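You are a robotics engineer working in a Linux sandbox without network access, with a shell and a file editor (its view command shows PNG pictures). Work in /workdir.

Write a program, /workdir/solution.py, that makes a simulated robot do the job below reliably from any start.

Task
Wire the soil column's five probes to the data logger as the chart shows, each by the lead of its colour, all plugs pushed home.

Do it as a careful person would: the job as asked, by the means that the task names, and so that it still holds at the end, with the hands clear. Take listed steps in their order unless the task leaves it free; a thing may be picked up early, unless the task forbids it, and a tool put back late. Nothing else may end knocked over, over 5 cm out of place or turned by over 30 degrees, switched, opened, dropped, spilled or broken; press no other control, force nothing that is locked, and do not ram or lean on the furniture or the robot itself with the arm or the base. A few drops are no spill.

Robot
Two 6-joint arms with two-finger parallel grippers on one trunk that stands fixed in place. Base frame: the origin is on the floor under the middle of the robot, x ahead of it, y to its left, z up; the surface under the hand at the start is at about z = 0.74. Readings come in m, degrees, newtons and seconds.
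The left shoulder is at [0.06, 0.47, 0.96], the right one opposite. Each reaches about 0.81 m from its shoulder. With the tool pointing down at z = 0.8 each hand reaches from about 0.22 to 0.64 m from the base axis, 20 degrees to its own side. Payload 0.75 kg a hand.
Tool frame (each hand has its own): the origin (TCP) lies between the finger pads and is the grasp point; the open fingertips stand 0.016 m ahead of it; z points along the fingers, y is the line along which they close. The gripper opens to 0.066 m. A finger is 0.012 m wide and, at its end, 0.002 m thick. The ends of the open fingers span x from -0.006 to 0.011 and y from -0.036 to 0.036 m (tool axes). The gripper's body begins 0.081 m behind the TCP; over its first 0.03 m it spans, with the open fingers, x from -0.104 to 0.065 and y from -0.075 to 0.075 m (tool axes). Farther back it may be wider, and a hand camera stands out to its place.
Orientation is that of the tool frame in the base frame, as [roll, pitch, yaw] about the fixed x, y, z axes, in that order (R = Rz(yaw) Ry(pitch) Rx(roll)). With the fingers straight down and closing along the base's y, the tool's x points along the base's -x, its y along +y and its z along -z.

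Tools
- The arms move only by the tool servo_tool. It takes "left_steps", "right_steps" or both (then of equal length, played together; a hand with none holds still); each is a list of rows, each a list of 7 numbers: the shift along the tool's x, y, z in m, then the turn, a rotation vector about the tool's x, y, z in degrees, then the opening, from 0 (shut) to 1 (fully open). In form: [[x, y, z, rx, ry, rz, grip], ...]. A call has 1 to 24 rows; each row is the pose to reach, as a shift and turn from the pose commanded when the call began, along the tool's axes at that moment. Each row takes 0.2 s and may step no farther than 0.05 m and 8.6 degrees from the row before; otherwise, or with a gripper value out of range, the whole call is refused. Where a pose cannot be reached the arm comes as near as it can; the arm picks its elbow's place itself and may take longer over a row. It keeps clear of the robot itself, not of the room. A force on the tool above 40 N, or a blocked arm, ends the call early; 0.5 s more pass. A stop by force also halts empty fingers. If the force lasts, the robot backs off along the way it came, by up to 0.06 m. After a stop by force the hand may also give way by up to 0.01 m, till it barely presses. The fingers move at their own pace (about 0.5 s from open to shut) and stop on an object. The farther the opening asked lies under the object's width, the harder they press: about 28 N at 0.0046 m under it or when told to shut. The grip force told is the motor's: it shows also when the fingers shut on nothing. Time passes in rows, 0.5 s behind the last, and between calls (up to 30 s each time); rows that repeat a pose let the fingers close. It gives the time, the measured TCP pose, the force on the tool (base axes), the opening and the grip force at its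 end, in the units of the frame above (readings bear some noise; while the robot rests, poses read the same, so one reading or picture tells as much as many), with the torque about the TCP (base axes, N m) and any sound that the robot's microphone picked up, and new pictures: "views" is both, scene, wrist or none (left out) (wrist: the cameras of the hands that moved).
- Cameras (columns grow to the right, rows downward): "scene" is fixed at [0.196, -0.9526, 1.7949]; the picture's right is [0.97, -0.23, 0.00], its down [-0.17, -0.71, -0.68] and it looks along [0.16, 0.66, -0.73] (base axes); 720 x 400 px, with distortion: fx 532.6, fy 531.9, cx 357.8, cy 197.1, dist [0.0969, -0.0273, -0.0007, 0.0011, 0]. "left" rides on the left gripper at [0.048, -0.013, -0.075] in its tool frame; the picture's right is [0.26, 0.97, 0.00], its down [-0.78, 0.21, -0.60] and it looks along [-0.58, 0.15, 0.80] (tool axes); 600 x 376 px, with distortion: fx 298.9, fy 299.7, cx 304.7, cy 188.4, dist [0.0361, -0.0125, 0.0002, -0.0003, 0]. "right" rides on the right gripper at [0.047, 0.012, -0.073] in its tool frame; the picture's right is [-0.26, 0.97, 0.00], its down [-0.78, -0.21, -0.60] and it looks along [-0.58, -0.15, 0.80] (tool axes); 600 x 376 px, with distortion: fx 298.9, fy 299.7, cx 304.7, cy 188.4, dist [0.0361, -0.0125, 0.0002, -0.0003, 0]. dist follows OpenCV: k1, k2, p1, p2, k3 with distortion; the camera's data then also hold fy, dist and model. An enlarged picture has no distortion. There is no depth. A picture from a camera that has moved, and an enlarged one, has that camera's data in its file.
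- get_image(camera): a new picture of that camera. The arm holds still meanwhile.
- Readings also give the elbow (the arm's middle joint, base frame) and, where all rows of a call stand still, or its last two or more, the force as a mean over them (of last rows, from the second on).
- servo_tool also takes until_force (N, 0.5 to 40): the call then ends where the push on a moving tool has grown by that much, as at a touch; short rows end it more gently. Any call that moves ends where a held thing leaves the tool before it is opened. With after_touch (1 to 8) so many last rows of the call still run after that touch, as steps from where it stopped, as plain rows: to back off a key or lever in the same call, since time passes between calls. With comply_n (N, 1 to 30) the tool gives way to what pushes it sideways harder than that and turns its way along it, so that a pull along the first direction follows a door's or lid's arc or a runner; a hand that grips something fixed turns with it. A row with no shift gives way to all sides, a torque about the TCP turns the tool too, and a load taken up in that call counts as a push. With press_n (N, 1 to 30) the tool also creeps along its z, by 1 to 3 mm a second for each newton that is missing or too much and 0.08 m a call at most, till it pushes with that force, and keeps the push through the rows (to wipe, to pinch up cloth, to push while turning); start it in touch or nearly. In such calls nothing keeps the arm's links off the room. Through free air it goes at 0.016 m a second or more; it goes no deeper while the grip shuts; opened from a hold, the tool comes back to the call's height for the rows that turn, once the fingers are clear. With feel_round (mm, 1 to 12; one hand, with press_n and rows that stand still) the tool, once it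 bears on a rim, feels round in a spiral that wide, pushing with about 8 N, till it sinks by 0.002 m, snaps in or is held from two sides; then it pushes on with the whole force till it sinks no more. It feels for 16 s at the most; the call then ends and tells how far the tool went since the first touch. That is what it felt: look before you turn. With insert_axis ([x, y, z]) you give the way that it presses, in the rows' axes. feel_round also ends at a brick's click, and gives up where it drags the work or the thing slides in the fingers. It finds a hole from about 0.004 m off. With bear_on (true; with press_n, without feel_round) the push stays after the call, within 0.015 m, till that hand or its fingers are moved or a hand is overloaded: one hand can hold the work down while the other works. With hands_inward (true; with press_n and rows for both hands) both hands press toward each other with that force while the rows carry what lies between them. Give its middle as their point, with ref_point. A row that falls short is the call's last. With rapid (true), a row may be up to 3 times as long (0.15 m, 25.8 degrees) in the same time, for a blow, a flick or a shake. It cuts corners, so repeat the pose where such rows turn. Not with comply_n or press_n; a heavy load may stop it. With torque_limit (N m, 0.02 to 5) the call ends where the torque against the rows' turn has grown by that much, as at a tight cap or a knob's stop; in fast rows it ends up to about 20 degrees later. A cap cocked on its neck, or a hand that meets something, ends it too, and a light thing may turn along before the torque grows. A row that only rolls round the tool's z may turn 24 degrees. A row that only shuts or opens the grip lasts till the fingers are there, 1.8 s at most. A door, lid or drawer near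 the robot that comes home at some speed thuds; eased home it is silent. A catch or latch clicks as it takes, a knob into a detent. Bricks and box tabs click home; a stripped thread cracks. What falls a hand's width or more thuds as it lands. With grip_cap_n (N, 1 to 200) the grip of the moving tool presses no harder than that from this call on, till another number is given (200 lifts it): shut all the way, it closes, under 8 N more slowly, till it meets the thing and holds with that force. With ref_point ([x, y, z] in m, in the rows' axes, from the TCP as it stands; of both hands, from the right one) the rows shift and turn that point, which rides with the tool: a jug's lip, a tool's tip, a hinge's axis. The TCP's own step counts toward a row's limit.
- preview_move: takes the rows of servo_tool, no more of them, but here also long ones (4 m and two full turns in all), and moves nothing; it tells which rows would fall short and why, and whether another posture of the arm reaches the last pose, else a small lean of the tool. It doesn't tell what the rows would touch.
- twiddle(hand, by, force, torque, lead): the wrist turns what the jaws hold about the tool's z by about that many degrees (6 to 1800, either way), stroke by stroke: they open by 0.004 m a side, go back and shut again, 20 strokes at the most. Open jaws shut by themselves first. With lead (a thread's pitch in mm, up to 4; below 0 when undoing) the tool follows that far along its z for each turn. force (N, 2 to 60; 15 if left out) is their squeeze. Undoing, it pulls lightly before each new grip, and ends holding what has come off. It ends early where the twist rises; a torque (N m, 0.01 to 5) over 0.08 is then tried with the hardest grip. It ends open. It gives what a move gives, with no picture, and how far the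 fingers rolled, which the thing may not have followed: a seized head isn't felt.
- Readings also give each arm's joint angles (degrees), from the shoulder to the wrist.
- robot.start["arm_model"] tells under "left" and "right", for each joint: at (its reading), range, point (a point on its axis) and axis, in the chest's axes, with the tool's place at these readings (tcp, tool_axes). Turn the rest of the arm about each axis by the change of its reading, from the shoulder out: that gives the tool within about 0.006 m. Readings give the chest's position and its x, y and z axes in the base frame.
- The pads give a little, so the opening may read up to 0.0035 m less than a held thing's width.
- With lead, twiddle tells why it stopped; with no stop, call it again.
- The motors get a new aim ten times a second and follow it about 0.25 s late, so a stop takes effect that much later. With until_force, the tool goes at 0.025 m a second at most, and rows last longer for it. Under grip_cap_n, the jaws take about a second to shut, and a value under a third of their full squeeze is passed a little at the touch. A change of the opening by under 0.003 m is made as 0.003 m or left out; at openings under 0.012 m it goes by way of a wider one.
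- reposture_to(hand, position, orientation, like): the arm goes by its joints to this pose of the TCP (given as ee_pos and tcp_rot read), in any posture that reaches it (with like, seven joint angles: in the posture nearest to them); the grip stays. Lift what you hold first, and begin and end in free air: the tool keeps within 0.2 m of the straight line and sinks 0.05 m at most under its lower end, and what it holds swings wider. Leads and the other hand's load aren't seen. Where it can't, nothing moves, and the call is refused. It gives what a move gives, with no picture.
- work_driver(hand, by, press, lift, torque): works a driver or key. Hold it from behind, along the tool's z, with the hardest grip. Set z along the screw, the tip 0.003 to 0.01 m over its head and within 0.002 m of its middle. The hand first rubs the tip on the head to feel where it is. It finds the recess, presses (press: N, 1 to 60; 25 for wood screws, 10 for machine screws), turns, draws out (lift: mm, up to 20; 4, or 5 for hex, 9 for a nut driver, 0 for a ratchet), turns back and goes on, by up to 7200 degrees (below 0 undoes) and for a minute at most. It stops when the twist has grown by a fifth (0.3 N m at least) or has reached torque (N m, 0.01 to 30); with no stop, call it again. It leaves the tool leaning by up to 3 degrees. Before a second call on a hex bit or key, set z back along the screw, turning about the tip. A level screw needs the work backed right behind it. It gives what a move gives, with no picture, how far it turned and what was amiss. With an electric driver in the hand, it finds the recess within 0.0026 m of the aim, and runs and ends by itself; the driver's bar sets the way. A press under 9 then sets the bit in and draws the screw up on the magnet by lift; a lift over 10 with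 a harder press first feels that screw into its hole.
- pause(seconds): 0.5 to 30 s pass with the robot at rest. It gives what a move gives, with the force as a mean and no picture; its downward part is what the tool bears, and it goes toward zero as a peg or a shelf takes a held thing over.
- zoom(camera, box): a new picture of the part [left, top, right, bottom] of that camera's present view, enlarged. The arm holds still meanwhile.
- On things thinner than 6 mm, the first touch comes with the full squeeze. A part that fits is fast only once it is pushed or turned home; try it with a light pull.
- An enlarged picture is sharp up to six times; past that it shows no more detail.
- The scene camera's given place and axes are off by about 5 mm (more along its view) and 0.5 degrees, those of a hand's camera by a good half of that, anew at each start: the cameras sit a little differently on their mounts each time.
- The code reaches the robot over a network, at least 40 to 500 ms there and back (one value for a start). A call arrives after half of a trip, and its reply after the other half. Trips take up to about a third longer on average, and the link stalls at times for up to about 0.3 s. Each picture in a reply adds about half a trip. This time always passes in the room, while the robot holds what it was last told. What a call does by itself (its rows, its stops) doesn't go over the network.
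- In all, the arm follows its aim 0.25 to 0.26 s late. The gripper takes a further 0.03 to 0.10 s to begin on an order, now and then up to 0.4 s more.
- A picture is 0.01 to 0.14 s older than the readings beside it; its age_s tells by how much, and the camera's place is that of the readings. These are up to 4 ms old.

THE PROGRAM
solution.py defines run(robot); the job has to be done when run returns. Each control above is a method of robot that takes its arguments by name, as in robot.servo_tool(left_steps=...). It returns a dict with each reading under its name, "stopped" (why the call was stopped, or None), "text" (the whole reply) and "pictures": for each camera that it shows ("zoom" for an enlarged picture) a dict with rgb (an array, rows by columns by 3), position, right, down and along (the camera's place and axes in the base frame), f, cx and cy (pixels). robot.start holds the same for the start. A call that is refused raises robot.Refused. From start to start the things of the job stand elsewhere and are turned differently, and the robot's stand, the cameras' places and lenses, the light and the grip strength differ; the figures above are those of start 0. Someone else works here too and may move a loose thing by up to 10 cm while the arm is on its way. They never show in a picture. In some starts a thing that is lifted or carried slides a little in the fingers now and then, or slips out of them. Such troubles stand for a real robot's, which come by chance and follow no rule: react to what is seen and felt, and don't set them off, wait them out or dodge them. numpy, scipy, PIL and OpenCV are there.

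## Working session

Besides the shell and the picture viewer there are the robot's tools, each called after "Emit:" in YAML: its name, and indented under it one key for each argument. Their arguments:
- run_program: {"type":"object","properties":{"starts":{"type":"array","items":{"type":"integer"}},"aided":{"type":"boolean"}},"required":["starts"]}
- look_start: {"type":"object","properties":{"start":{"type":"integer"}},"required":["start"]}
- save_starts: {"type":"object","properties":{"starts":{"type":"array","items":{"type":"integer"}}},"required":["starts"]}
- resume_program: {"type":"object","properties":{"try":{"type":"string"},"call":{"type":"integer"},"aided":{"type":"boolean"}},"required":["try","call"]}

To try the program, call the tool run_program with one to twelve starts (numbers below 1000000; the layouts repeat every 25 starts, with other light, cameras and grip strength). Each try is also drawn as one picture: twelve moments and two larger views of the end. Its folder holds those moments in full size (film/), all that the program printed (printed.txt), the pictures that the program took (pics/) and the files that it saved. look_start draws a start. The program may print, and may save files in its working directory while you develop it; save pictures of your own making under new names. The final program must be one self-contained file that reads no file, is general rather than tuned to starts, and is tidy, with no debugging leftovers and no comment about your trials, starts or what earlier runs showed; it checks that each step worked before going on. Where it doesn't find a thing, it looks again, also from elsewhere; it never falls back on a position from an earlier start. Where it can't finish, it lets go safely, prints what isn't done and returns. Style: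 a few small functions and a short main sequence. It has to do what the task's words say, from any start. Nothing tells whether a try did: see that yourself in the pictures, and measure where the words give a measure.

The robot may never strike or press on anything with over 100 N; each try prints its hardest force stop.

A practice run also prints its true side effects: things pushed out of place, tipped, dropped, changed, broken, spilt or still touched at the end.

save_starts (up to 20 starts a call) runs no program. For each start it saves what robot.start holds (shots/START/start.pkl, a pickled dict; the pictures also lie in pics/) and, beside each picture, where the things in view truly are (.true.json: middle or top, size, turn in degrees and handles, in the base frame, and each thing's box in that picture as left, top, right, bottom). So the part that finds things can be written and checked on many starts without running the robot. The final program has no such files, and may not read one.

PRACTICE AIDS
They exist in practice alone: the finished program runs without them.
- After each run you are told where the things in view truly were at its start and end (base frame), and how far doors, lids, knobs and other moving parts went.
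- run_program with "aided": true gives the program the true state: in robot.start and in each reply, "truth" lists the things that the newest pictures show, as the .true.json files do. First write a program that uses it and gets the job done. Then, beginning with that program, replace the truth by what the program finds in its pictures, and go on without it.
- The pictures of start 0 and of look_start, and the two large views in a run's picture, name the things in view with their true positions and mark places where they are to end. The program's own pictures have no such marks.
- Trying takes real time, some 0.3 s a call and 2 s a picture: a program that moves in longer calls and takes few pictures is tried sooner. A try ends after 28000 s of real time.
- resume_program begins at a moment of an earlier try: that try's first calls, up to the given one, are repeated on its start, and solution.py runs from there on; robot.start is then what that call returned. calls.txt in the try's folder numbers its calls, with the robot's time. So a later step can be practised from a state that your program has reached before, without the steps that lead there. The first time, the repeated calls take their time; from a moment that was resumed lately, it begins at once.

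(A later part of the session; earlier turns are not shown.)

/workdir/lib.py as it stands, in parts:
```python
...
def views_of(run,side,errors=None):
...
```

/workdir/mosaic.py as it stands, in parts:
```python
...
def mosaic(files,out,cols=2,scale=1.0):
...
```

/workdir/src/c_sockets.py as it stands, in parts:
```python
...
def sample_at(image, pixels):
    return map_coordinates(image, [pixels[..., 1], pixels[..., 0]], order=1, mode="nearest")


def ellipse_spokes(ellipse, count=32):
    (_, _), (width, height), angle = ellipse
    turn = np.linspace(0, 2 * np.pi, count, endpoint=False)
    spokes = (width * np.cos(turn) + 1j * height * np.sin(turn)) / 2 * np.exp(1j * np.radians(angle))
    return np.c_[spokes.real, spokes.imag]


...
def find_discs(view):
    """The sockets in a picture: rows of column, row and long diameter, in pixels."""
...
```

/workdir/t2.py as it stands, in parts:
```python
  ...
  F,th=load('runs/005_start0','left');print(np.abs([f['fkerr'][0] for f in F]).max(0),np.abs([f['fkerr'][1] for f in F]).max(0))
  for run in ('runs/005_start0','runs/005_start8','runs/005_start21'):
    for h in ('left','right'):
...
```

```bash
cd /workdir; ls; cat src/a_head.py src/b_arm.py
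```

```text
arm0.py
e1.py
e2.py
e3.py
e4.py
explib.py
lib.py
mosaic.py
pics
runs
shots
solution.py
src
start0
t0.py
t1.py
t2.py
t3.py
t4.py
t5.py
t6.py
t7.py
t8.py
v
vis0.py
"""Wire the soil column's probes to the data logger, as the wall chart shows.

The left hand serves the probes and the right hand the logger.  Each hand first
calibrates itself on its row of sockets; then it takes one plug at a time from
the bench, measures it in the fingers and pushes it home.
"""
import cv2
import numpy as np
from scipy.ndimage import map_coordinates
from scipy.optimize import least_squares, linear_sum_assignment
from scipy.spatial.transform import Rotation

COLOURS = ("red", "yellow", "green", "blue", "white")
UP = np.array([0.0, 0.0, 1.0])
BENCH_Z = 0.74

# Sizes of the parts, in m.
PLUG_RADIUS = 0.007
PLUG_HALF = 0.015                # half the length of the coloured barrel
PIN = 0.014
SOCKET_RADIUS = 0.0055           # of the black disc
SOCKET_HEIGHT = 0.053            # above the bench
SOCKET_PITCH = {"left": 0.060, "right": 0.045}

# The robot.
JOINTS = [0, 1, 3, 4, 5, 6]
PLAY = np.radians([0.15, 0.85, 0.45, 0.2, 0.33, 0.2])   # lag of each joint by friction
FULL_OPENING = 0.066
FINGERTIP = 0.016
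FINGER_CORNERS = np.array([[0.007, -0.0335, FINGERTIP], [0.007, 0.0335, FINGERTIP]])


class Trouble(Exception):
    """A step did not work."""


# ---------------------------------------------------------------- geometry

def rot(vector):
    return cv2.Rodrigues(np.asarray(vector, float))[0]


def rotvec(matrix):
    return Rotation.from_matrix(matrix).as_rotvec()


def unit(vector):
    return vector / np.linalg.norm(vector, axis=-1, keepdims=True)


def level(heading):
    """The level direction with this heading (degrees from the base's x)."""
    return np.array([np.cos(np.radians(heading)), np.sin(np.radians(heading)), 0.0])


def heading_of(vector):
    return np.degrees(np.arctan2(vector[1], vector[0]))


def tool_axes(heading, tilt, roll=0.0):
    """Fingers down, tilted towards the heading and then rolled about it (degrees)."""
    heading, tilt, roll = np.radians([heading, tilt, roll])
    return rot([0, 0, heading]) @ rot([roll, 0, 0]) @ rot([0, -tilt, 0]) @ np.diag([-1.0, 1.0, -1.0])


# ---------------------------------------------------------------- arm and camera

class Arm:
    """One arm.  Poses are those of the real fingers: the readings plus the calibration."""

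    def __init__(self, robot, side):
        self.robot, self.side = robot, side
        self.sign = 1 if side == "left" else -1
        model, chest = robot.start["arm_model"][side], np.array(robot.start["chest position"])
        self.axes = unit(np.array(model["axis"])[JOINTS])
        self.points = np.array(model["point"])[JOINTS] + chest
        self.zero = np.radians(model["at"])[JOINTS]
        self.limits = np.radians(model["range"])[JOINTS]
        self.tcp = np.array(model["tcp"]) + chest
        self.tcp_axes = Rotation.from_matrix(np.array(model["tool_axes"]).T).as_matrix()
        self.errors = np.zeros(12)   # joint offsets, camera's shift (tool axes) and turn (own axes)
        self.play = np.zeros(6)      # how far the command leads each joint
        self.opening = FULL_OPENING
        self.read(robot.start)

    def forward(self, joints):
        """Place, axes and Jacobian of the TCP."""
        turn, shift, axes, points = np.eye(3), np.zeros(3), [], []
        for axis, point, angle in zip(self.axes, self.points, joints - self.zero):
            axes.append(turn @ axis)
            points.append(turn @ point + shift)
            step = rot(axis * angle)
            shift, turn = turn @ (point - step @ point) + shift, turn @ step
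        place, axes = turn @ self.tcp + shift, np.array(axes)
        return place, turn @ self.tcp_axes, np.vstack([np.cross(axes, place - points).T, axes.T])

    def inverse(self, place, axes, joints):
        """The joint angles near the given ones that reach a pose, or None."""
        for _ in range(40):
            now, now_axes, jacobian = self.forward(joints)
            miss = np.r_[place - now, rotvec(axes @ now_axes.T)]
            if np.abs(miss).max() < 2e-5:
                return joints
            step = np.linalg.solve(jacobian.T @ jacobian + 1e-6 * np.eye(6), jacobian.T @ miss)
            joints = joints + step * min(1.0, 0.4 / np.abs(step).max())
        return None

    def posture(self, place, axes):
        """Readings at which the fingers have this pose, elbow up and wrist bent down, or None."""
        joints = self.inverse(place, axes, self.zero)
        if joints is None:
            return None
        if joints[4] < 0:
            joints = joints * [1, 1, 1, 1, -1, 1] + [0, 0, 0, np.pi, 0, np.pi]
        joints = (joints - self.errors[:6] + np.pi) % (2 * np.pi) - np.pi
        return joints if self.room(joints) > 0 else None

    def room(self, joints):
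        """Degrees to spare before a joint's limit, the stretched elbow or the straight wrist."""
        spare = np.degrees(np.minimum(joints - self.limits[:, 0], self.limits[:, 1] - joints))
        return min(spare.min() - 3, np.degrees(joints[2]) - 12, np.degrees(joints[4]) - 6)

    def read(self, reply):
        angles = np.radians(reply[self.side + "_joint angles"])[JOINTS]
        axes = Rotation.from_euler("xyz", reply[self.side + "_tcp_rot"], degrees=True).as_matrix()
        joints = self.inverse(np.array(reply[self.side + "_ee_pos"]), axes, angles)
        self.joints = angles if joints is None or np.abs(joints - angles).max() > 0.02 else joints
        self.force = np.array(reply[self.side + "_ft_force"])
        self.width = reply[self.side + "_width"]

    def pose(self):
        return self.forward(self.joints + self.errors[:6])[:2]

    def rows(self, commands):
        """Rows for servo_tool that lead through these commanded joint angles."""
        origin, frame, _ = self.forward(self.joints + self.play)
        rows = []
        for command in commands:
            place, axes, _ = self.forward(command)
            row = np.r_[(place - origin) @ frame, np.degrees(rotvec(frame.T @ axes)), self.opening / FULL_OPENING]
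            rows.append(row.tolist())
        return rows

    def send(self, rows, **options):
        reply = self.robot.servo_tool(**{self.side + "_steps": rows}, **options)
        self.read(reply)
        return reply

    def move(self, place, axes=None, step=0.035, **options):
        """Go to a pose by the joints, leading each by its play.  Returns the last reply."""
        goal = self.posture(np.asarray(place, float), self.pose()[1] if axes is None else axes)
        if goal is None:
            raise Trouble("the place is out of reach")
        while True:
            way = goal - self.joints
            play = np.where(np.abs(way) > 3e-4, PLAY * np.sign(way), self.play)
            speeds = np.abs([self.forward(self.joints + way * part)[2] @ way for part in (0, 0.5, 1)])
            count = int(max(np.linalg.norm(speeds[:, :3], axis=1).max() / min(step, 0.03),
                            np.linalg.norm(speeds[:, 3:], axis=1).max() / 0.1, np.abs(way).max() / 0.15)) + 1
            commands = [self.joints + way * (k + 1) / count + play for k in range(min(count, 24))]
            reply = self.send(self.rows(commands), **options)
            self.play = np.clip(commands[-1] - self.joints, -PLAY, PLAY)
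            trace(self, place, axes, reply)
            if count <= 24 or reply["stopped"] or np.abs(goal - self.joints).max() > np.abs(way).max() - 0.05:
                return reply

    def grip(self, opening):
        self.opening = opening
        return self.send(self.rows([self.joints + self.play]))

    def look(self, box=None):
        """A picture from this hand's camera; with a box, an enlarged one."""
        if box is None:
            return View(self, self.robot.get_image(camera=self.side)["pictures"][self.side])
        return View(self, self.robot.zoom(camera=self.side, box=[int(x) for x in box])["pictures"]["zoom"])

    def look_from(self, place, axes):
        return View(self, self.move(place, axes, views="wrist")["pictures"][self.side])


class View:
    """A picture from a hand's camera, with the camera's calibrated pose."""

    def __init__(self, arm, picture):
        self.arm, self.joints, self.rgb = arm, arm.joints, np.ascontiguousarray(picture["rgb"])
        self.focal = np.array([picture["f"], picture.get("fy", picture["f"])])
        self.middle = np.array([picture["cx"], picture["cy"]])
        self.dist = np.array(picture.get("dist", np.zeros(5)), float)
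        place, axes, _ = arm.forward(self.joints)
        camera = Rotation.from_matrix(np.array([picture["right"], picture["down"], picture["along"]]).T)
        self.mount = (np.array(picture["position"]) - place) @ axes, axes.T @ camera.as_matrix()
        self.update(arm.errors)

    def update(self, errors):
        self.hand = self.arm.forward(self.joints + errors[:6])[:2]
        self.place = self.hand[0] + self.hand[1] @ (self.mount[0] + errors[6:9])
        self.axes = self.hand[1] @ self.mount[1] @ rot(errors[9:])

    def project(self, points):
        x, y, depth = np.moveaxis((points - self.place) @ self.axes, -1, 0)
        depth = np.maximum(depth, 1e-3)
        x, y = x / depth, y / depth
        square = np.minimum(x * x + y * y, 2.0)
        k1, k2, p1, p2 = self.dist[:4]
        scale = 1 + k1 * square + k2 * square ** 2
        bent = [x * scale + 2 * p1 * x * y + p2 * (square + 2 * x * x),
                y * scale + 2 * p2 * x * y + p1 * (square + 2 * y * y)]
        return np.stack(bent, -1) * self.focal + self.middle

    def rays(self, pixels):
        """Directions through these pixels, scaled to unit depth."""
        flat = (np.reshape(pixels, (-1, 1, 2)) - self.middle) / self.focal
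        flat = cv2.undistortPoints(flat, np.eye(3), self.dist).reshape(-1, 2)
        return np.c_[flat, np.ones(len(flat))] @ self.axes.T

    def shows(self, pixels, margin=0):
        size = np.array(self.rgb.shape[1::-1])
        return np.all((pixels >= margin) & (pixels <= size - 1 - margin), axis=-1)

    def sample(self, points):
        """The picture's colours at a grid of points in the room."""
        pixels = self.project(points).astype(np.float32)
        return cv2.remap(self.rgb, pixels, None, cv2.INTER_LINEAR)
```

```bash
cd /workdir; cat src/c_sockets.py src/d_plugs.py src/z_debug.py; cat lib.py t8.py; cat mosaic.py
```

```text
# ---------------------------------------------------------------- sockets and calibration

def sample_at(image, pixels):
    return map_coordinates(image, [pixels[..., 1], pixels[..., 0]], order=1, mode="nearest")


def ellipse_spokes(ellipse, count=32):
    (_, _), (width, height), angle = ellipse
    turn = np.linspace(0, 2 * np.pi, count, endpoint=False)
    spokes = (width * np.cos(turn) + 1j * height * np.sin(turn)) / 2 * np.exp(1j * np.radians(angle))
    return np.c_[spokes.real, spokes.imag]


def refine_disc(value, ellipse):
    """Fit the rim of a dark blob; returns the ellipse if it is a black disc round a metal ring."""
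    radii = np.linspace(0, 1.5, 31)
    for _ in range(2):
        spokes = ellipse_spokes(ellipse)
        profile = sample_at(value, ellipse[0] + spokes[:, None] * radii[:, None])
        rise = np.clip(np.diff(profile[:, 14:]), 0, None) ** 2 + 1e-6
        rim = ellipse[0] + spokes * (rise @ (radii[14:-1] + 0.025) / rise.sum(1))[:, None]
        ellipse = cv2.fitEllipse(rim.astype(np.float32))
    mean = np.median(profile, 0)
    dark, ring, around = mean[13:17].min(), mean[5:11].max(), np.percentile(profile[:, 26], 15)
    plain = np.percentile(profile[:, 15], 90) < dark + 0.4 * (around - dark)
    hollow = mean[0] < ring and profile[:, :11].max() < dark + 0.8 * (np.median(profile[:, 26]) - dark) + 25
    return ellipse if around > 1.6 * dark + 10 and ring > dark + 2 and plain and hollow else None


def find_discs(view):
    """The sockets in a picture: rows of column, row and long diameter, in pixels."""
    value = cv2.GaussianBlur(view.rgb.max(2).astype(np.float32), (0, 0), 0.5)
    discs = []
    for limit in (35, 45, 60, 80, 105):
        contours, _ = cv2.findContours((value < limit).astype(np.uint8), cv2.RETR_LIST, cv2.CHAIN_APPROX_NONE)
        for contour in contours:
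            if not 16 <= len(contour) <= 900:
                continue
            middle, size, angle = cv2.fitEllipse(contour)
            if not (min(size) > 5 and max(size) < 2.6 * min(size)):
                continue
            if abs(cv2.contourArea(contour) / (np.pi / 4 * size[0] * size[1]) - 1) > 0.08:
                continue
            if all(np.hypot(*(disc[:2] - middle)) > disc[2] / 2 for disc in discs):
                ellipse = refine_disc(value, (middle, (size[0] + 1, size[1] + 1), angle))
                if ellipse:
                    discs.append(np.array([*ellipse[0], max(ellipse[1])]))
    return np.reshape(discs, (-1, 3))


def socket_row(row, pitch):
    """The five sockets, from left to right, of a row given as middle and heading."""
    return row[:3] + np.outer(np.arange(5) - 2, level(row[3] - 90)) * pitch


def match_discs(view, discs, sockets, reach):
    """Pairs of socket number and pixel, for the discs within reach (m) of a socket."""
    pairs = []
    for number, socket in enumerate(sockets):
        depth = (socket - view.place) @ view.axes[:, 2]
        misses = np.linalg.norm(discs[:, :2] - view.project(socket), axis=1) * depth / view.focal[0]
        if depth > 0 and len(discs) and misses.min() < reach:
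            pairs.append((number, discs[misses.argmin(), :2]))
    return pairs


def guess_row(view, pitch):
    """Middle and heading of a row of five sockets that shows whole in this picture, or None."""
    discs = find_discs(view)
    if len(discs) < 5:
        return None
    rays = view.rays(discs[:, :2])
    best, best_miss = None, 0.004
    for first in rays:
        for last in rays:
            ends = np.array([first, last]) / -np.array([[first[2]], [last[2]]])
            if max(first[2], last[2]) > -0.05 or ends[0, 1] - ends[1, 1] < 0.05:
                continue
            drop = 4 * pitch / (ends[0, 1] - ends[1, 1])
            ends = view.place + ends * drop
            misses = np.linalg.norm(discs[:, None, :2] - view.project(np.linspace(*ends, 5)), axis=2).min(0)
            miss = misses.max() * np.linalg.norm(ends.mean(0) - view.place) / view.focal[0]
            if miss < best_miss and abs(ends[0, 2] - BENCH_Z - SOCKET_HEIGHT) < 0.06:
                best, best_miss = np.r_[ends.mean(0), 0.0], miss
    return best


def camera_shift(views):
    """How far the camera sits from its given place, told by the corners of the open fingers."""
    brightest = np.max([view.rgb.max(2) for view in views], axis=0)
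    brightest = cv2.resize(brightest, None, fx=4, fy=4, interpolation=cv2.INTER_CUBIC)
    view, shift = views[-1], np.zeros(3)
    corners = []
    for corner in FINGER_CORNERS:
        column, row = (4 * view.project(view.hand[0] + view.hand[1] @ corner)).astype(int)
        left, top = column - 160, row - 160
        patch = brightest[top:row + 200, left:column + 160]
        dark = (patch < np.mean(np.percentile(patch, [5, 80]))).astype(np.uint8)
        _, labels, stats, _ = cv2.connectedComponentsWithStats(cv2.morphologyEx(dark, cv2.MORPH_OPEN, np.ones((3, 3))))
        rows, columns = np.nonzero(labels == 1 + stats[1:, cv2.CC_STAT_AREA].argmax())
        near = corner[1] * view.mount[0][1] > 0
        reach = -rows - np.sign(corner[1]) * columns * (1.0 if near else 0.45)
        tip = reach > reach.max() - 2
        corners.append((np.array([left + columns[tip].mean(), top + rows[tip].mean()]) + 0.5) / 4 - 0.5)
    rays = view.rays(corners) @ view.hand[1]
    depths = np.linalg.lstsq(np.c_[-rays[0], rays[1]], FINGER_CORNERS[1] - FINGER_CORNERS[0], rcond=None)[0]
    return (FINGER_CORNERS - rays * depths[:, None]).mean(0) - view.mount[0]


def adjust(arm, sightings, row, shift):
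    """Fit the arm's errors and the row to the sightings; returns the row and the misses in pixels."""
    expected = np.r_[np.zeros(6), shift, np.zeros(3), row[:2], BENCH_Z + SOCKET_HEIGHT, 0]
    spread = np.r_[np.radians([0.3, 1, 1, 2, 2, 2]), [0.0005] * 3, np.radians([0.3] * 3), 0.1, 0.1, 0.002, 5]

    def misses(guess):
        sockets, result = socket_row(guess[12:], SOCKET_PITCH[arm.side]), []
        for view, pairs in sightings:
            view.update(guess[:12])
            result += [view.project(sockets[number]) - pixel for number, pixel in pairs]
        return np.ravel(result)

    fit = least_squares(lambda guess: np.r_[misses(guess) / 0.4, (guess - expected) / spread],
                        np.r_[arm.errors, row], x_scale=spread, loss="soft_l1", max_nfev=25)
    arm.errors = fit.x[:12]
    return fit.x[12:], np.linalg.norm(misses(fit.x).reshape(-1, 2), axis=1)


def aim(view, point, pixel, distance, axes):
    """The TCP's place from which the camera, with these tool axes, shows a point at a pixel."""
    offset = view.place + unit(view.rays(pixel)[0]) * distance - view.hand[0]
    return point - axes @ (offset @ view.hand[1])


def survey_sockets(arm):
    """Find this hand's row of sockets and calibrate the arm on it.  Returns sockets and pictures."""
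    pitch, views, row = SOCKET_PITCH[arm.side], [], None
    for x, y in ((0.37, 0.17), (0.37, 0.25), (0.37, 0.09), (0.43, 0.17), (0.43, 0.09), (0.43, 0.25), (0.37, 0.33)):
        y = y + 0.04 if arm.side == "left" else 0.04 - y
        views.append(arm.look_from([x, y, 0.92], tool_axes(0, 42, -10 * arm.sign)))
        row = guess_row(views[-1], pitch)
        if row is not None:
            break
    else:
        raise Trouble("the sockets were not found")
    sightings = [(views[-1], match_discs(views[-1], find_discs(views[-1]), socket_row(row, pitch), 0.008))]
    for heading, tilt, roll, distance, pixel in SURVEY:
        axes = tool_axes(heading * arm.sign, tilt, roll * arm.sign)
        pixel = views[0].middle + [arm.sign * pixel[0], pixel[1]]
        place = aim(views[-1], row[:3], pixel, distance, axes)
        if arm.posture(place, axes) is not None:
            views.append(arm.look_from(place, axes))
            pairs = match_discs(views[-1], find_discs(views[-1]), socket_row(row, pitch), 0.35 * pitch)
            sightings.append((views[-1], pairs))
            row, misses = adjust(arm, sightings, row, np.zeros(3))
    for view in views:
        view.update(np.zeros(12))
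    row, misses = adjust(arm, sightings, row, camera_shift(views))
    say(arm.side, 'cal', np.degrees(arm.errors[:6]).round(2), (arm.errors[6:9]*1000).round(1), np.degrees(arm.errors[9:]).round(2), row, len(misses), np.percentile(misses,[50,90]).round(2), [len(p) for v,p in sightings])
    if len(misses) < 15 or np.median(misses) > 1.5:
        raise Trouble("the arm could not be calibrated")
    for view in views:
        view.update(arm.errors)
    return socket_row(row, pitch), views


SURVEY = ((0, 25, -30, 0.2, (0, -120)), (-25, 20, -25, 0.2, (0, -120)), (-25, 25, 15, 0.22, (0, -120)), (0, 5, 0, 0.24, (0, -60)),
          (25, 25, 0, 0.22, (20, -120)), (20, 30, -30, 0.2, (20, -120)), (0, 35, -15, 0.17, (0, -120)))


# ---------------------------------------------------------------- plugs

def tint(rgb, colour):
    """How strongly each pixel shows this colour."""
    red, green, blue = np.moveaxis(rgb.astype(np.float32), -1, 0)
    if colour == "white":
        return np.minimum(np.minimum(red, green), 1.2 * blue)
    strength = {"red": red - green - np.abs(green - blue),
                "yellow": np.minimum(red, green) - 1.3 * blue - np.maximum(red - 1.5 * green, 0),
                "green": 1.5 * (green - np.maximum(red, blue)),
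                "blue": 1.3 * (blue - np.maximum(red, green))}[colour]
    return np.maximum(strength, 0)


def barrel_points():
    turn = np.linspace(0, 2 * np.pi, 36, endpoint=False)
    rims = [(end * (PLUG_HALF - back), PLUG_RADIUS - inset) for end in (-1, 1) for back, inset in ((0, 0.0009), (0.0009, 0))]
    return np.vstack([np.c_[np.full(len(turn), x), radius * np.cos(turn), radius * np.sin(turn)] for x, radius in rims])


BARREL = barrel_points()


class Plug:
    """The middle of a plug's barrel and its axes; x points along the pin."""

    def __init__(self, middle, axes, quality=0.0):
        self.middle, self.axes, self.quality = middle, axes, quality

    @property
    def pin(self):
        return self.axes[:, 0]

    def at(self, distance):
        """Points on the plug's axis, so far ahead of its middle."""
        return self.middle + np.multiply.outer(distance, self.pin)

    def carried(self, place, axes):
        """This plug, given in the frame of a hand, when the hand has that pose."""
        return Plug(place + axes @ self.middle, axes @ self.axes, self.quality)

    def seen_from(self, place, axes):
        return Plug((self.middle - place) @ axes, axes.T @ self.axes, self.quality)


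def outline(view, plug, count=64):
    """Evenly spaced points of the barrel's outline (plug's frame), with their normals in the picture."""
    pixels = view.project(plug.middle + BARREL @ plug.axes.T)
    hull = cv2.convexHull(pixels.astype(np.float32), returnPoints=False).ravel()
    hull = np.r_[hull, hull[0]]
    edges = np.diff(pixels[hull], axis=0)
    run = np.r_[0, np.cumsum(np.linalg.norm(edges, axis=1))]
    marks = np.linspace(0, run[-1], count, endpoint=False)
    points = np.column_stack([np.interp(marks, run, values) for values in BARREL[hull].T])
    normals = unit(edges[np.searchsorted(run, marks, side="right") - 1])[:, ::-1] * [1, -1]
    return points, normals


def fit_plug(view, strength, guess, spread, reaches=(0.004, 0.003, 0.002, 0.001)):
    """Lay the barrel's outline on the edges of its colour.  spread: how far it may shift, pitch and yaw."""
    def moved(change):
        return Plug(guess.middle + guess.axes @ change[:3], guess.axes @ rot([0, *change[3:]]))

    def pixels(change, points):
        plug = moved(change)
        return view.project(plug.middle + points @ plug.axes.T)

    scale = view.focal[0] / np.linalg.norm(guess.middle - view.place)
    noise = max(0.5, 0.00015 * scale)
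    change, spread = np.zeros(5), np.array(spread)
    for reach in reaches:
        points, normals = outline(view, moved(change))
        starts = pixels(change, points)
        steps = np.linspace(-1, 1, 41) * max(reach * scale, 3)
        profile = sample_at(strength, starts[:, None] + normals[:, None] * steps[:, None])
        fall = np.clip(profile[:, :-4] - profile[:, 4:], 0, None)
        weights = np.clip(fall - 0.6 * fall.max(1, keepdims=True), 0, None) + 1e-6
        peak = steps[2:-2][fall.argmax(1)]
        weights *= np.abs(steps[2:-2] - peak[:, None]) < 3.5
        edges = starts + normals * (weights @ steps[2:-2] / weights.sum(1))[:, None]
        inner = np.median(profile[:, :8])
        good = (profile[:, :20].max(1) - profile[:, 20:].min(1) > 0.3 * inner + 5) & view.shows(edges, 1)

        def misses(change):
            return ((pixels(change, points) - edges) * normals).sum(1)[good] / noise

        change = least_squares(lambda change: np.r_[misses(change), 2 * change / spread], change, x_scale=spread,
                               loss="cauchy", f_scale=max(reach * scale / noise / 4, 1.5), max_nfev=8).x
    plug = moved(change)
    plug.quality = np.sum(np.abs(misses(change)) < 2.5) / len(points)
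    return plug


def top_view(view, xs, ys, height):
    """The picture as seen from straight above, on a level plane; rows follow xs, columns ys."""
    grid = np.stack(np.broadcast_arrays(xs[:, None], ys[None], height), -1)
    return view.sample(grid), grid


def barrel_kernels(cell):
    along, across = np.meshgrid(*[np.arange(-0.021, 0.0211, cell)] * 2, indexing="ij")
    for heading in range(0, 180, 15):
        x, y = np.abs(rot([0, 0, -np.radians(heading)])[:2, :2] @ [along.ravel(), across.ravel()])
        inside, beside = (x < 0.014) & (y < 0.0065), (x < 0.014) & (y > 0.011) & (y < 0.015)
        yield heading, (inside / inside.sum() - beside / beside.sum()).reshape(along.shape).astype(np.float32)


def pin_evidence(view, strength, plug):
    """Above zero where the bright pin is ahead of the barrel and the black boot and the cord behind it."""
    def along(image, distances):
        pixels = view.project(plug.at(np.array(distances))[:, None] + np.outer([-0.001, 0, 0.001], plug.axes[:, 1]))
        return np.where(view.shows(pixels), sample_at(image, pixels), np.nan).max(1)

    inner = np.nanmedian(np.r_[along(strength, [-0.008, 0, 0.008]), 1])
    cord, bright = np.array([0.032, 0.035, 0.038]), np.array([0.022, 0.0235, 0.025])
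    grey = view.rgb.min(2).astype(np.float32)
    ends = [np.nan_to_num(along(strength, -end * cord) / inner).clip(0, 0.8).mean()
            + np.nan_to_num(along(grey, end * bright) / 200, nan=0.3).clip(0, 0.8).mean() for end in (1, -1)]
    return ends[0] - ends[1]


def find_plugs(view, colour, front):
    """The plugs of one colour that lie on the bench before the line x = front, the clearest first."""
    cell = 0.0015
    xs, ys = np.arange(0.15, front + 0.05, cell), view.place[1] + np.arange(-0.4, 0.4, cell)
    top, grid = top_view(view, xs, ys, BENCH_Z + PLUG_RADIUS)
    top, strength = tint(top, colour), cv2.GaussianBlur(tint(view.rgb, colour), (0, 0), 0.6)
    headings, responses = zip(*[(heading, cv2.filter2D(top, -1, kernel)) for heading, kernel in barrel_kernels(cell)])
    best = np.max(responses, axis=0) * (unit(view.place - grid)[..., 2] > 0.45)
    plugs = []
    for _ in range(8):
        row, column = np.unravel_index(best.argmax(), best.shape)
        if best[row, column] < 25:
            break
        cv2.circle(best, (int(column), int(row)), int(0.016 / cell), 0, -1)
        heading = headings[np.argmax([response[row, column] for response in responses])]
        guess = Plug(grid[row, column], rot([0, 0, np.radians(heading)]))
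        plug = fit_plug(view, strength, guess, [0.02, 0.02, 0.003, 0.04, 0.4])
        evidence = pin_evidence(view, strength, plug)
        if evidence < 0:
            plug.axes = plug.axes * [-1, -1, 1]
        plug.evidence = abs(evidence); plug.resp = np.max(responses, axis=0)[row, column]
        if plug.quality > 0.3 and all(np.linalg.norm(plug.middle - other.middle) > 0.01 for other in plugs):
            plugs.append(plug)
    return sorted(plugs, key=lambda plug: -plug.quality)


import pickle, traceback
np.set_printoptions(precision=4, suppress=True, linewidth=200)
LOG=[]
OUT=open('out.txt','w') if __name__!='lib' else None
def say(*a): print(*a,file=OUT,flush=True)
def trace(arm,place,axes,o):
    p,R=arm.pose()
    say('  ',len(LOG)-1,arm.side[0],'to',np.asarray(place),'err',((p-place)*1000).round(1),'' if axes is None else np.degrees(rotvec(R@axes.T)).round(1),'F',arm.force,'w',arm.width,'t',o['t'],o['text'].split('t: ')[0][:260].strip())
class Rec:
    def __init__(s, robot):
        s.r=robot; s.Refused=robot.Refused; s.start=robot.start
        LOG.append(('start',{},dict(robot.start)))
    def __getattr__(s,n):
        f=getattr(s.r,n)
        def g(**k):
            o=f(**k); LOG.append((n,k,dict(o)))
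            return o
        return g
def run(robot):
    try:
        main(Rec(robot))
    except Exception:
        say(traceback.format_exc()); print(traceback.format_exc()[-400:])
    finally:
        pickle.dump(LOG,open('log.pkl','wb'))
import pickle,json,glob,time,numpy as np
src=''.join(open(f).read() for f in sorted(glob.glob('/workdir/src/*.py')))
exec(src)
from mosaic import mosaic
class Fake:
    def __init__(s,start): s.start=start
def views_of(run,side,errors=None):
    L=pickle.load(open(run+'/log.pkl','rb'));a=Arm(Fake(L[0][2]),side);V=[]
    if errors is not None:a.errors=errors
    for i,(n,k,o) in enumerate(L):
        if side+'_ee_pos' in o:a.read(o)
        for c,p in o.get('pictures',{}).items():
            if c==side or c=='zoom' and k['camera']==side:
                v=View(a,p);v.call=i;v.zoom=c=='zoom';v.truth=o.get('truth');v.width=a.width;V.append(v)
    return a,V
def recal(a,V):
    row=None;S=[]
    for v in V:
        if row is None: row=guess_row(v,SOCKET_PITCH[a.side])
    if row is None: return None
    for it in range(2):
        S=[(v,match_discs(v,find_discs(v),socket_row(row,SOCKET_PITCH[a.side]),0.018 if it==0 else 0.006)) for v in V]
        for v in V:v.update(np.zeros(12))
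        row,m=adjust(a,S,row,camera_shift(V))
    print(a.side,np.degrees(a.errors[:6]).round(2),(a.errors[6:9]*1000).round(1),np.degrees(a.errors[9:]).round(2),row,len(m),np.percentile(m,[50,90]).round(2))
    for v in V:v.update(a.errors)
    return row
def draw(im,v,p,col=(255,0,255)):
    pts,_=outline(v,p);px=v.project(p.middle+pts@p.axes.T)
    cv2.polylines(im,[(px*16).astype(np.int32)],True,col,1,cv2.LINE_AA,4)
    t=v.project(p.at(PLUG_HALF+PIN));cv2.circle(im,tuple((t*16).astype(int)),40,col,1,cv2.LINE_AA,4)
from lib import *
for run in ('runs/005_start0','runs/005_start8','runs/007_start12','runs/007_start19'):
  for side in ('left','right'):
    a,V=views_of(run,side);V=[v for v in V if not v.zoom];t0=time.time()
    row=recal(a,V)
    if row is None: print('no row');continue
    T=[t for t in V[0].truth if 'plug' in t['name']];T+=[t for v in V for t in v.truth if 'plug' in t['name']]
    good=[];bad=[]
    for v in V[-10:]+V[:1]:
        for c in COLOURS:
            for p in find_plugs(v,c,row[0]):
                e=min((p.at(0.002)-t['centre'] for t in T if t['name'].startswith(c)),key=np.linalg.norm)
                if np.linalg.norm(e)<0.02: good.append([*e*1000,p.quality,p.evidence,p.resp,p.pin[1]*np.sign(p.middle[1])])
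                else: bad.append((c,p.middle.round(2),round(p.quality,2),round(p.evidence,2),round(p.resp)))
    g=np.array(good);print(' n',len(g),'mean',g[:,:3].mean(0).round(1),'sd',g[:,:3].std(0).round(1),'q',np.sort(g[:,3])[:6].round(2),'ev',np.sort(g[:,4])[:6].round(2),'resp',g[:,5].min(),'flipped',g[g[:,6]<0][:,3:5].round(2).tolist(),round(time.time()-t0))
    print(' bad',len(bad),[(b[0],b[1].tolist(),float(b[2]),float(b[3]),b[4]) for b in bad if b[2]>0.5])
import sys,cv2,numpy as np
def mosaic(files,out,cols=2,scale=1.0):
    ims=[cv2.imread(f) if isinstance(f,str) else f for f in files]
    ims=[cv2.resize(i,None,fx=scale,fy=scale,interpolation=cv2.INTER_AREA if scale<1 else cv2.INTER_CUBIC) for i in ims]
    h=max(i.shape[0] for i in ims);w=max(i.shape[1] for i in ims)
    rows=(len(ims)+cols-1)//cols
    M=np.zeros((rows*h,cols*w,3),np.uint8)
    for k,i in enumerate(ims):
        M[k//cols*h:k//cols*h+i.shape[0],k%cols*w:k%cols*w+i.shape[1]]=i
    cv2.imwrite(out,M)
if __name__=='__main__':
    mosaic(sys.argv[4:],sys.argv[1],int(sys.argv[2]),float(sys.argv[3]))
```

```bash
cd /workdir; cat > t9.py <<'EOF'
from lib import *
ims=[]
for run in ('runs/005_start0','runs/007_start12'):
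    a,V=views_of(run,'left');V=[v for v in V if not v.zoom]
    print(run,len(V))
    for v in V[:6]:
        im=v.rgb[...,::-1].copy()
        for d in find_discs(v): cv2.circle(im,(int(d[0]),int(d[1])),int(d[2]),(255,0,255),1)
        cv2.putText(im,str(v.call),(5,20),0,0.6,(0,255,255),2)
        ims.append(im)
mosaic(ims,'v/a.png',3,1.0)
EOF
python3 t9.py; cat shots/0/*.true.json 2>/dev/null | head -c 1500; ls shots/0 shots/0/pics
```

```text
runs/005_start0 20
runs/007_start12 10
shots/0:
pics
start.pkl

shots/0/pics:
000_left.json
000_left.png
000_left.true.json
000_right.json
000_right.png
000_right.true.json
000_scene.json
000_scene.png
000_scene.true.json
```

View /workdir/v/a.png

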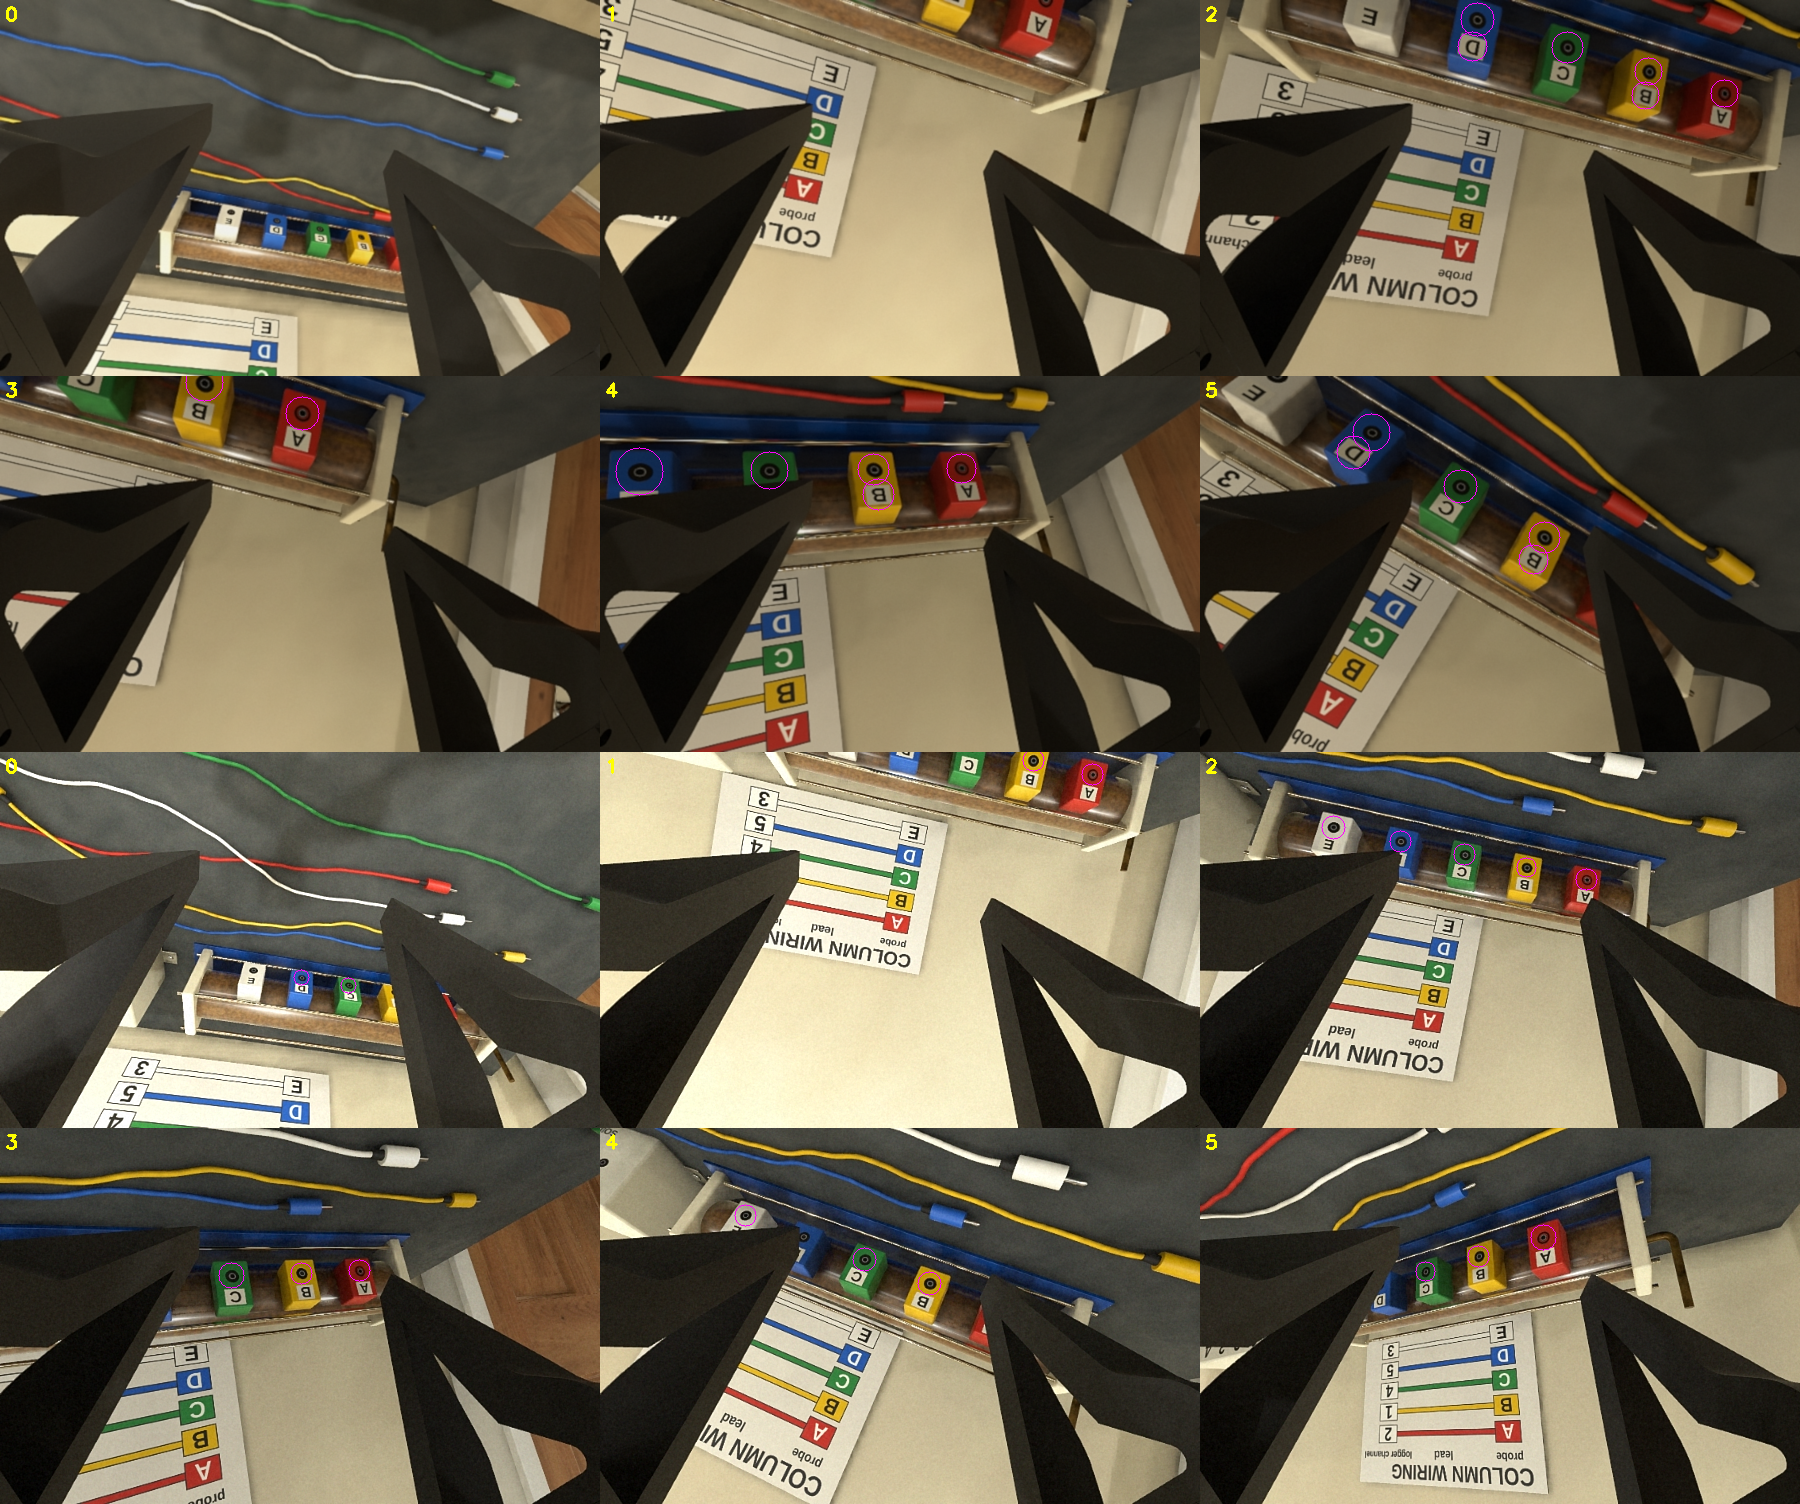

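```bash
cd /workdir; cat > t9.py <<'EOF'
from lib import *
tiles=[]
def feats(value,ell):
    radii=np.linspace(0,1.5,31)
    prof=sample_at(value,ell[0]+ellipse_spokes(ell)[:,None]*radii[:,None])
    med=np.median(prof,0);dark=med[13:17].min();around=np.median(prof[:,26])
    return np.abs(prof[:,:17]-med[:17]).mean()/(around-dark), dark/around
import lib
found=[]
old=lib.refine_disc
def spy(value,e):
    r=old(value,e)
    if r: found.append((r,feats(value,r)))
    return r
lib.refine_disc=spy
for run in ('runs/005_start0','runs/005_start8','runs/005_start21','runs/007_start12','runs/007_start19'):
  for side in ('left','right'):
    a,V=views_of(run,side);V=[v for v in V if not v.zoom]
    for v in V:
        found.clear();find_discs(v)
        for e,f in found:
            r=max(e[1])*1.1;M=np.array([[r/32,0,e[0][0]-r],[0,r/32,e[0][1]-r]])
            t=cv2.warpAffine(v.rgb[...,::-1].copy(),M,(64,64),flags=cv2.WARP_INVERSE_MAP|cv2.INTER_CUBIC)
            t=np.vstack([t,np.zeros((24,64,3),np.uint8)])
            cv2.putText(t,'%.2f %d'%(f[0],max(e[1])),(0,74),0,0.35,(255,255,255));cv2.putText(t,'%.2f'%f[1],(0,85),0,0.35,(255,255,255))
            tiles.append((f[0],t))
tiles.sort(key=lambda t:-t[0]);print(len(tiles))
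mosaic([t for f,t in tiles[:200]],'v/a.png',25,1.0)
EOF
python3 t9.py
```

```text
343
```

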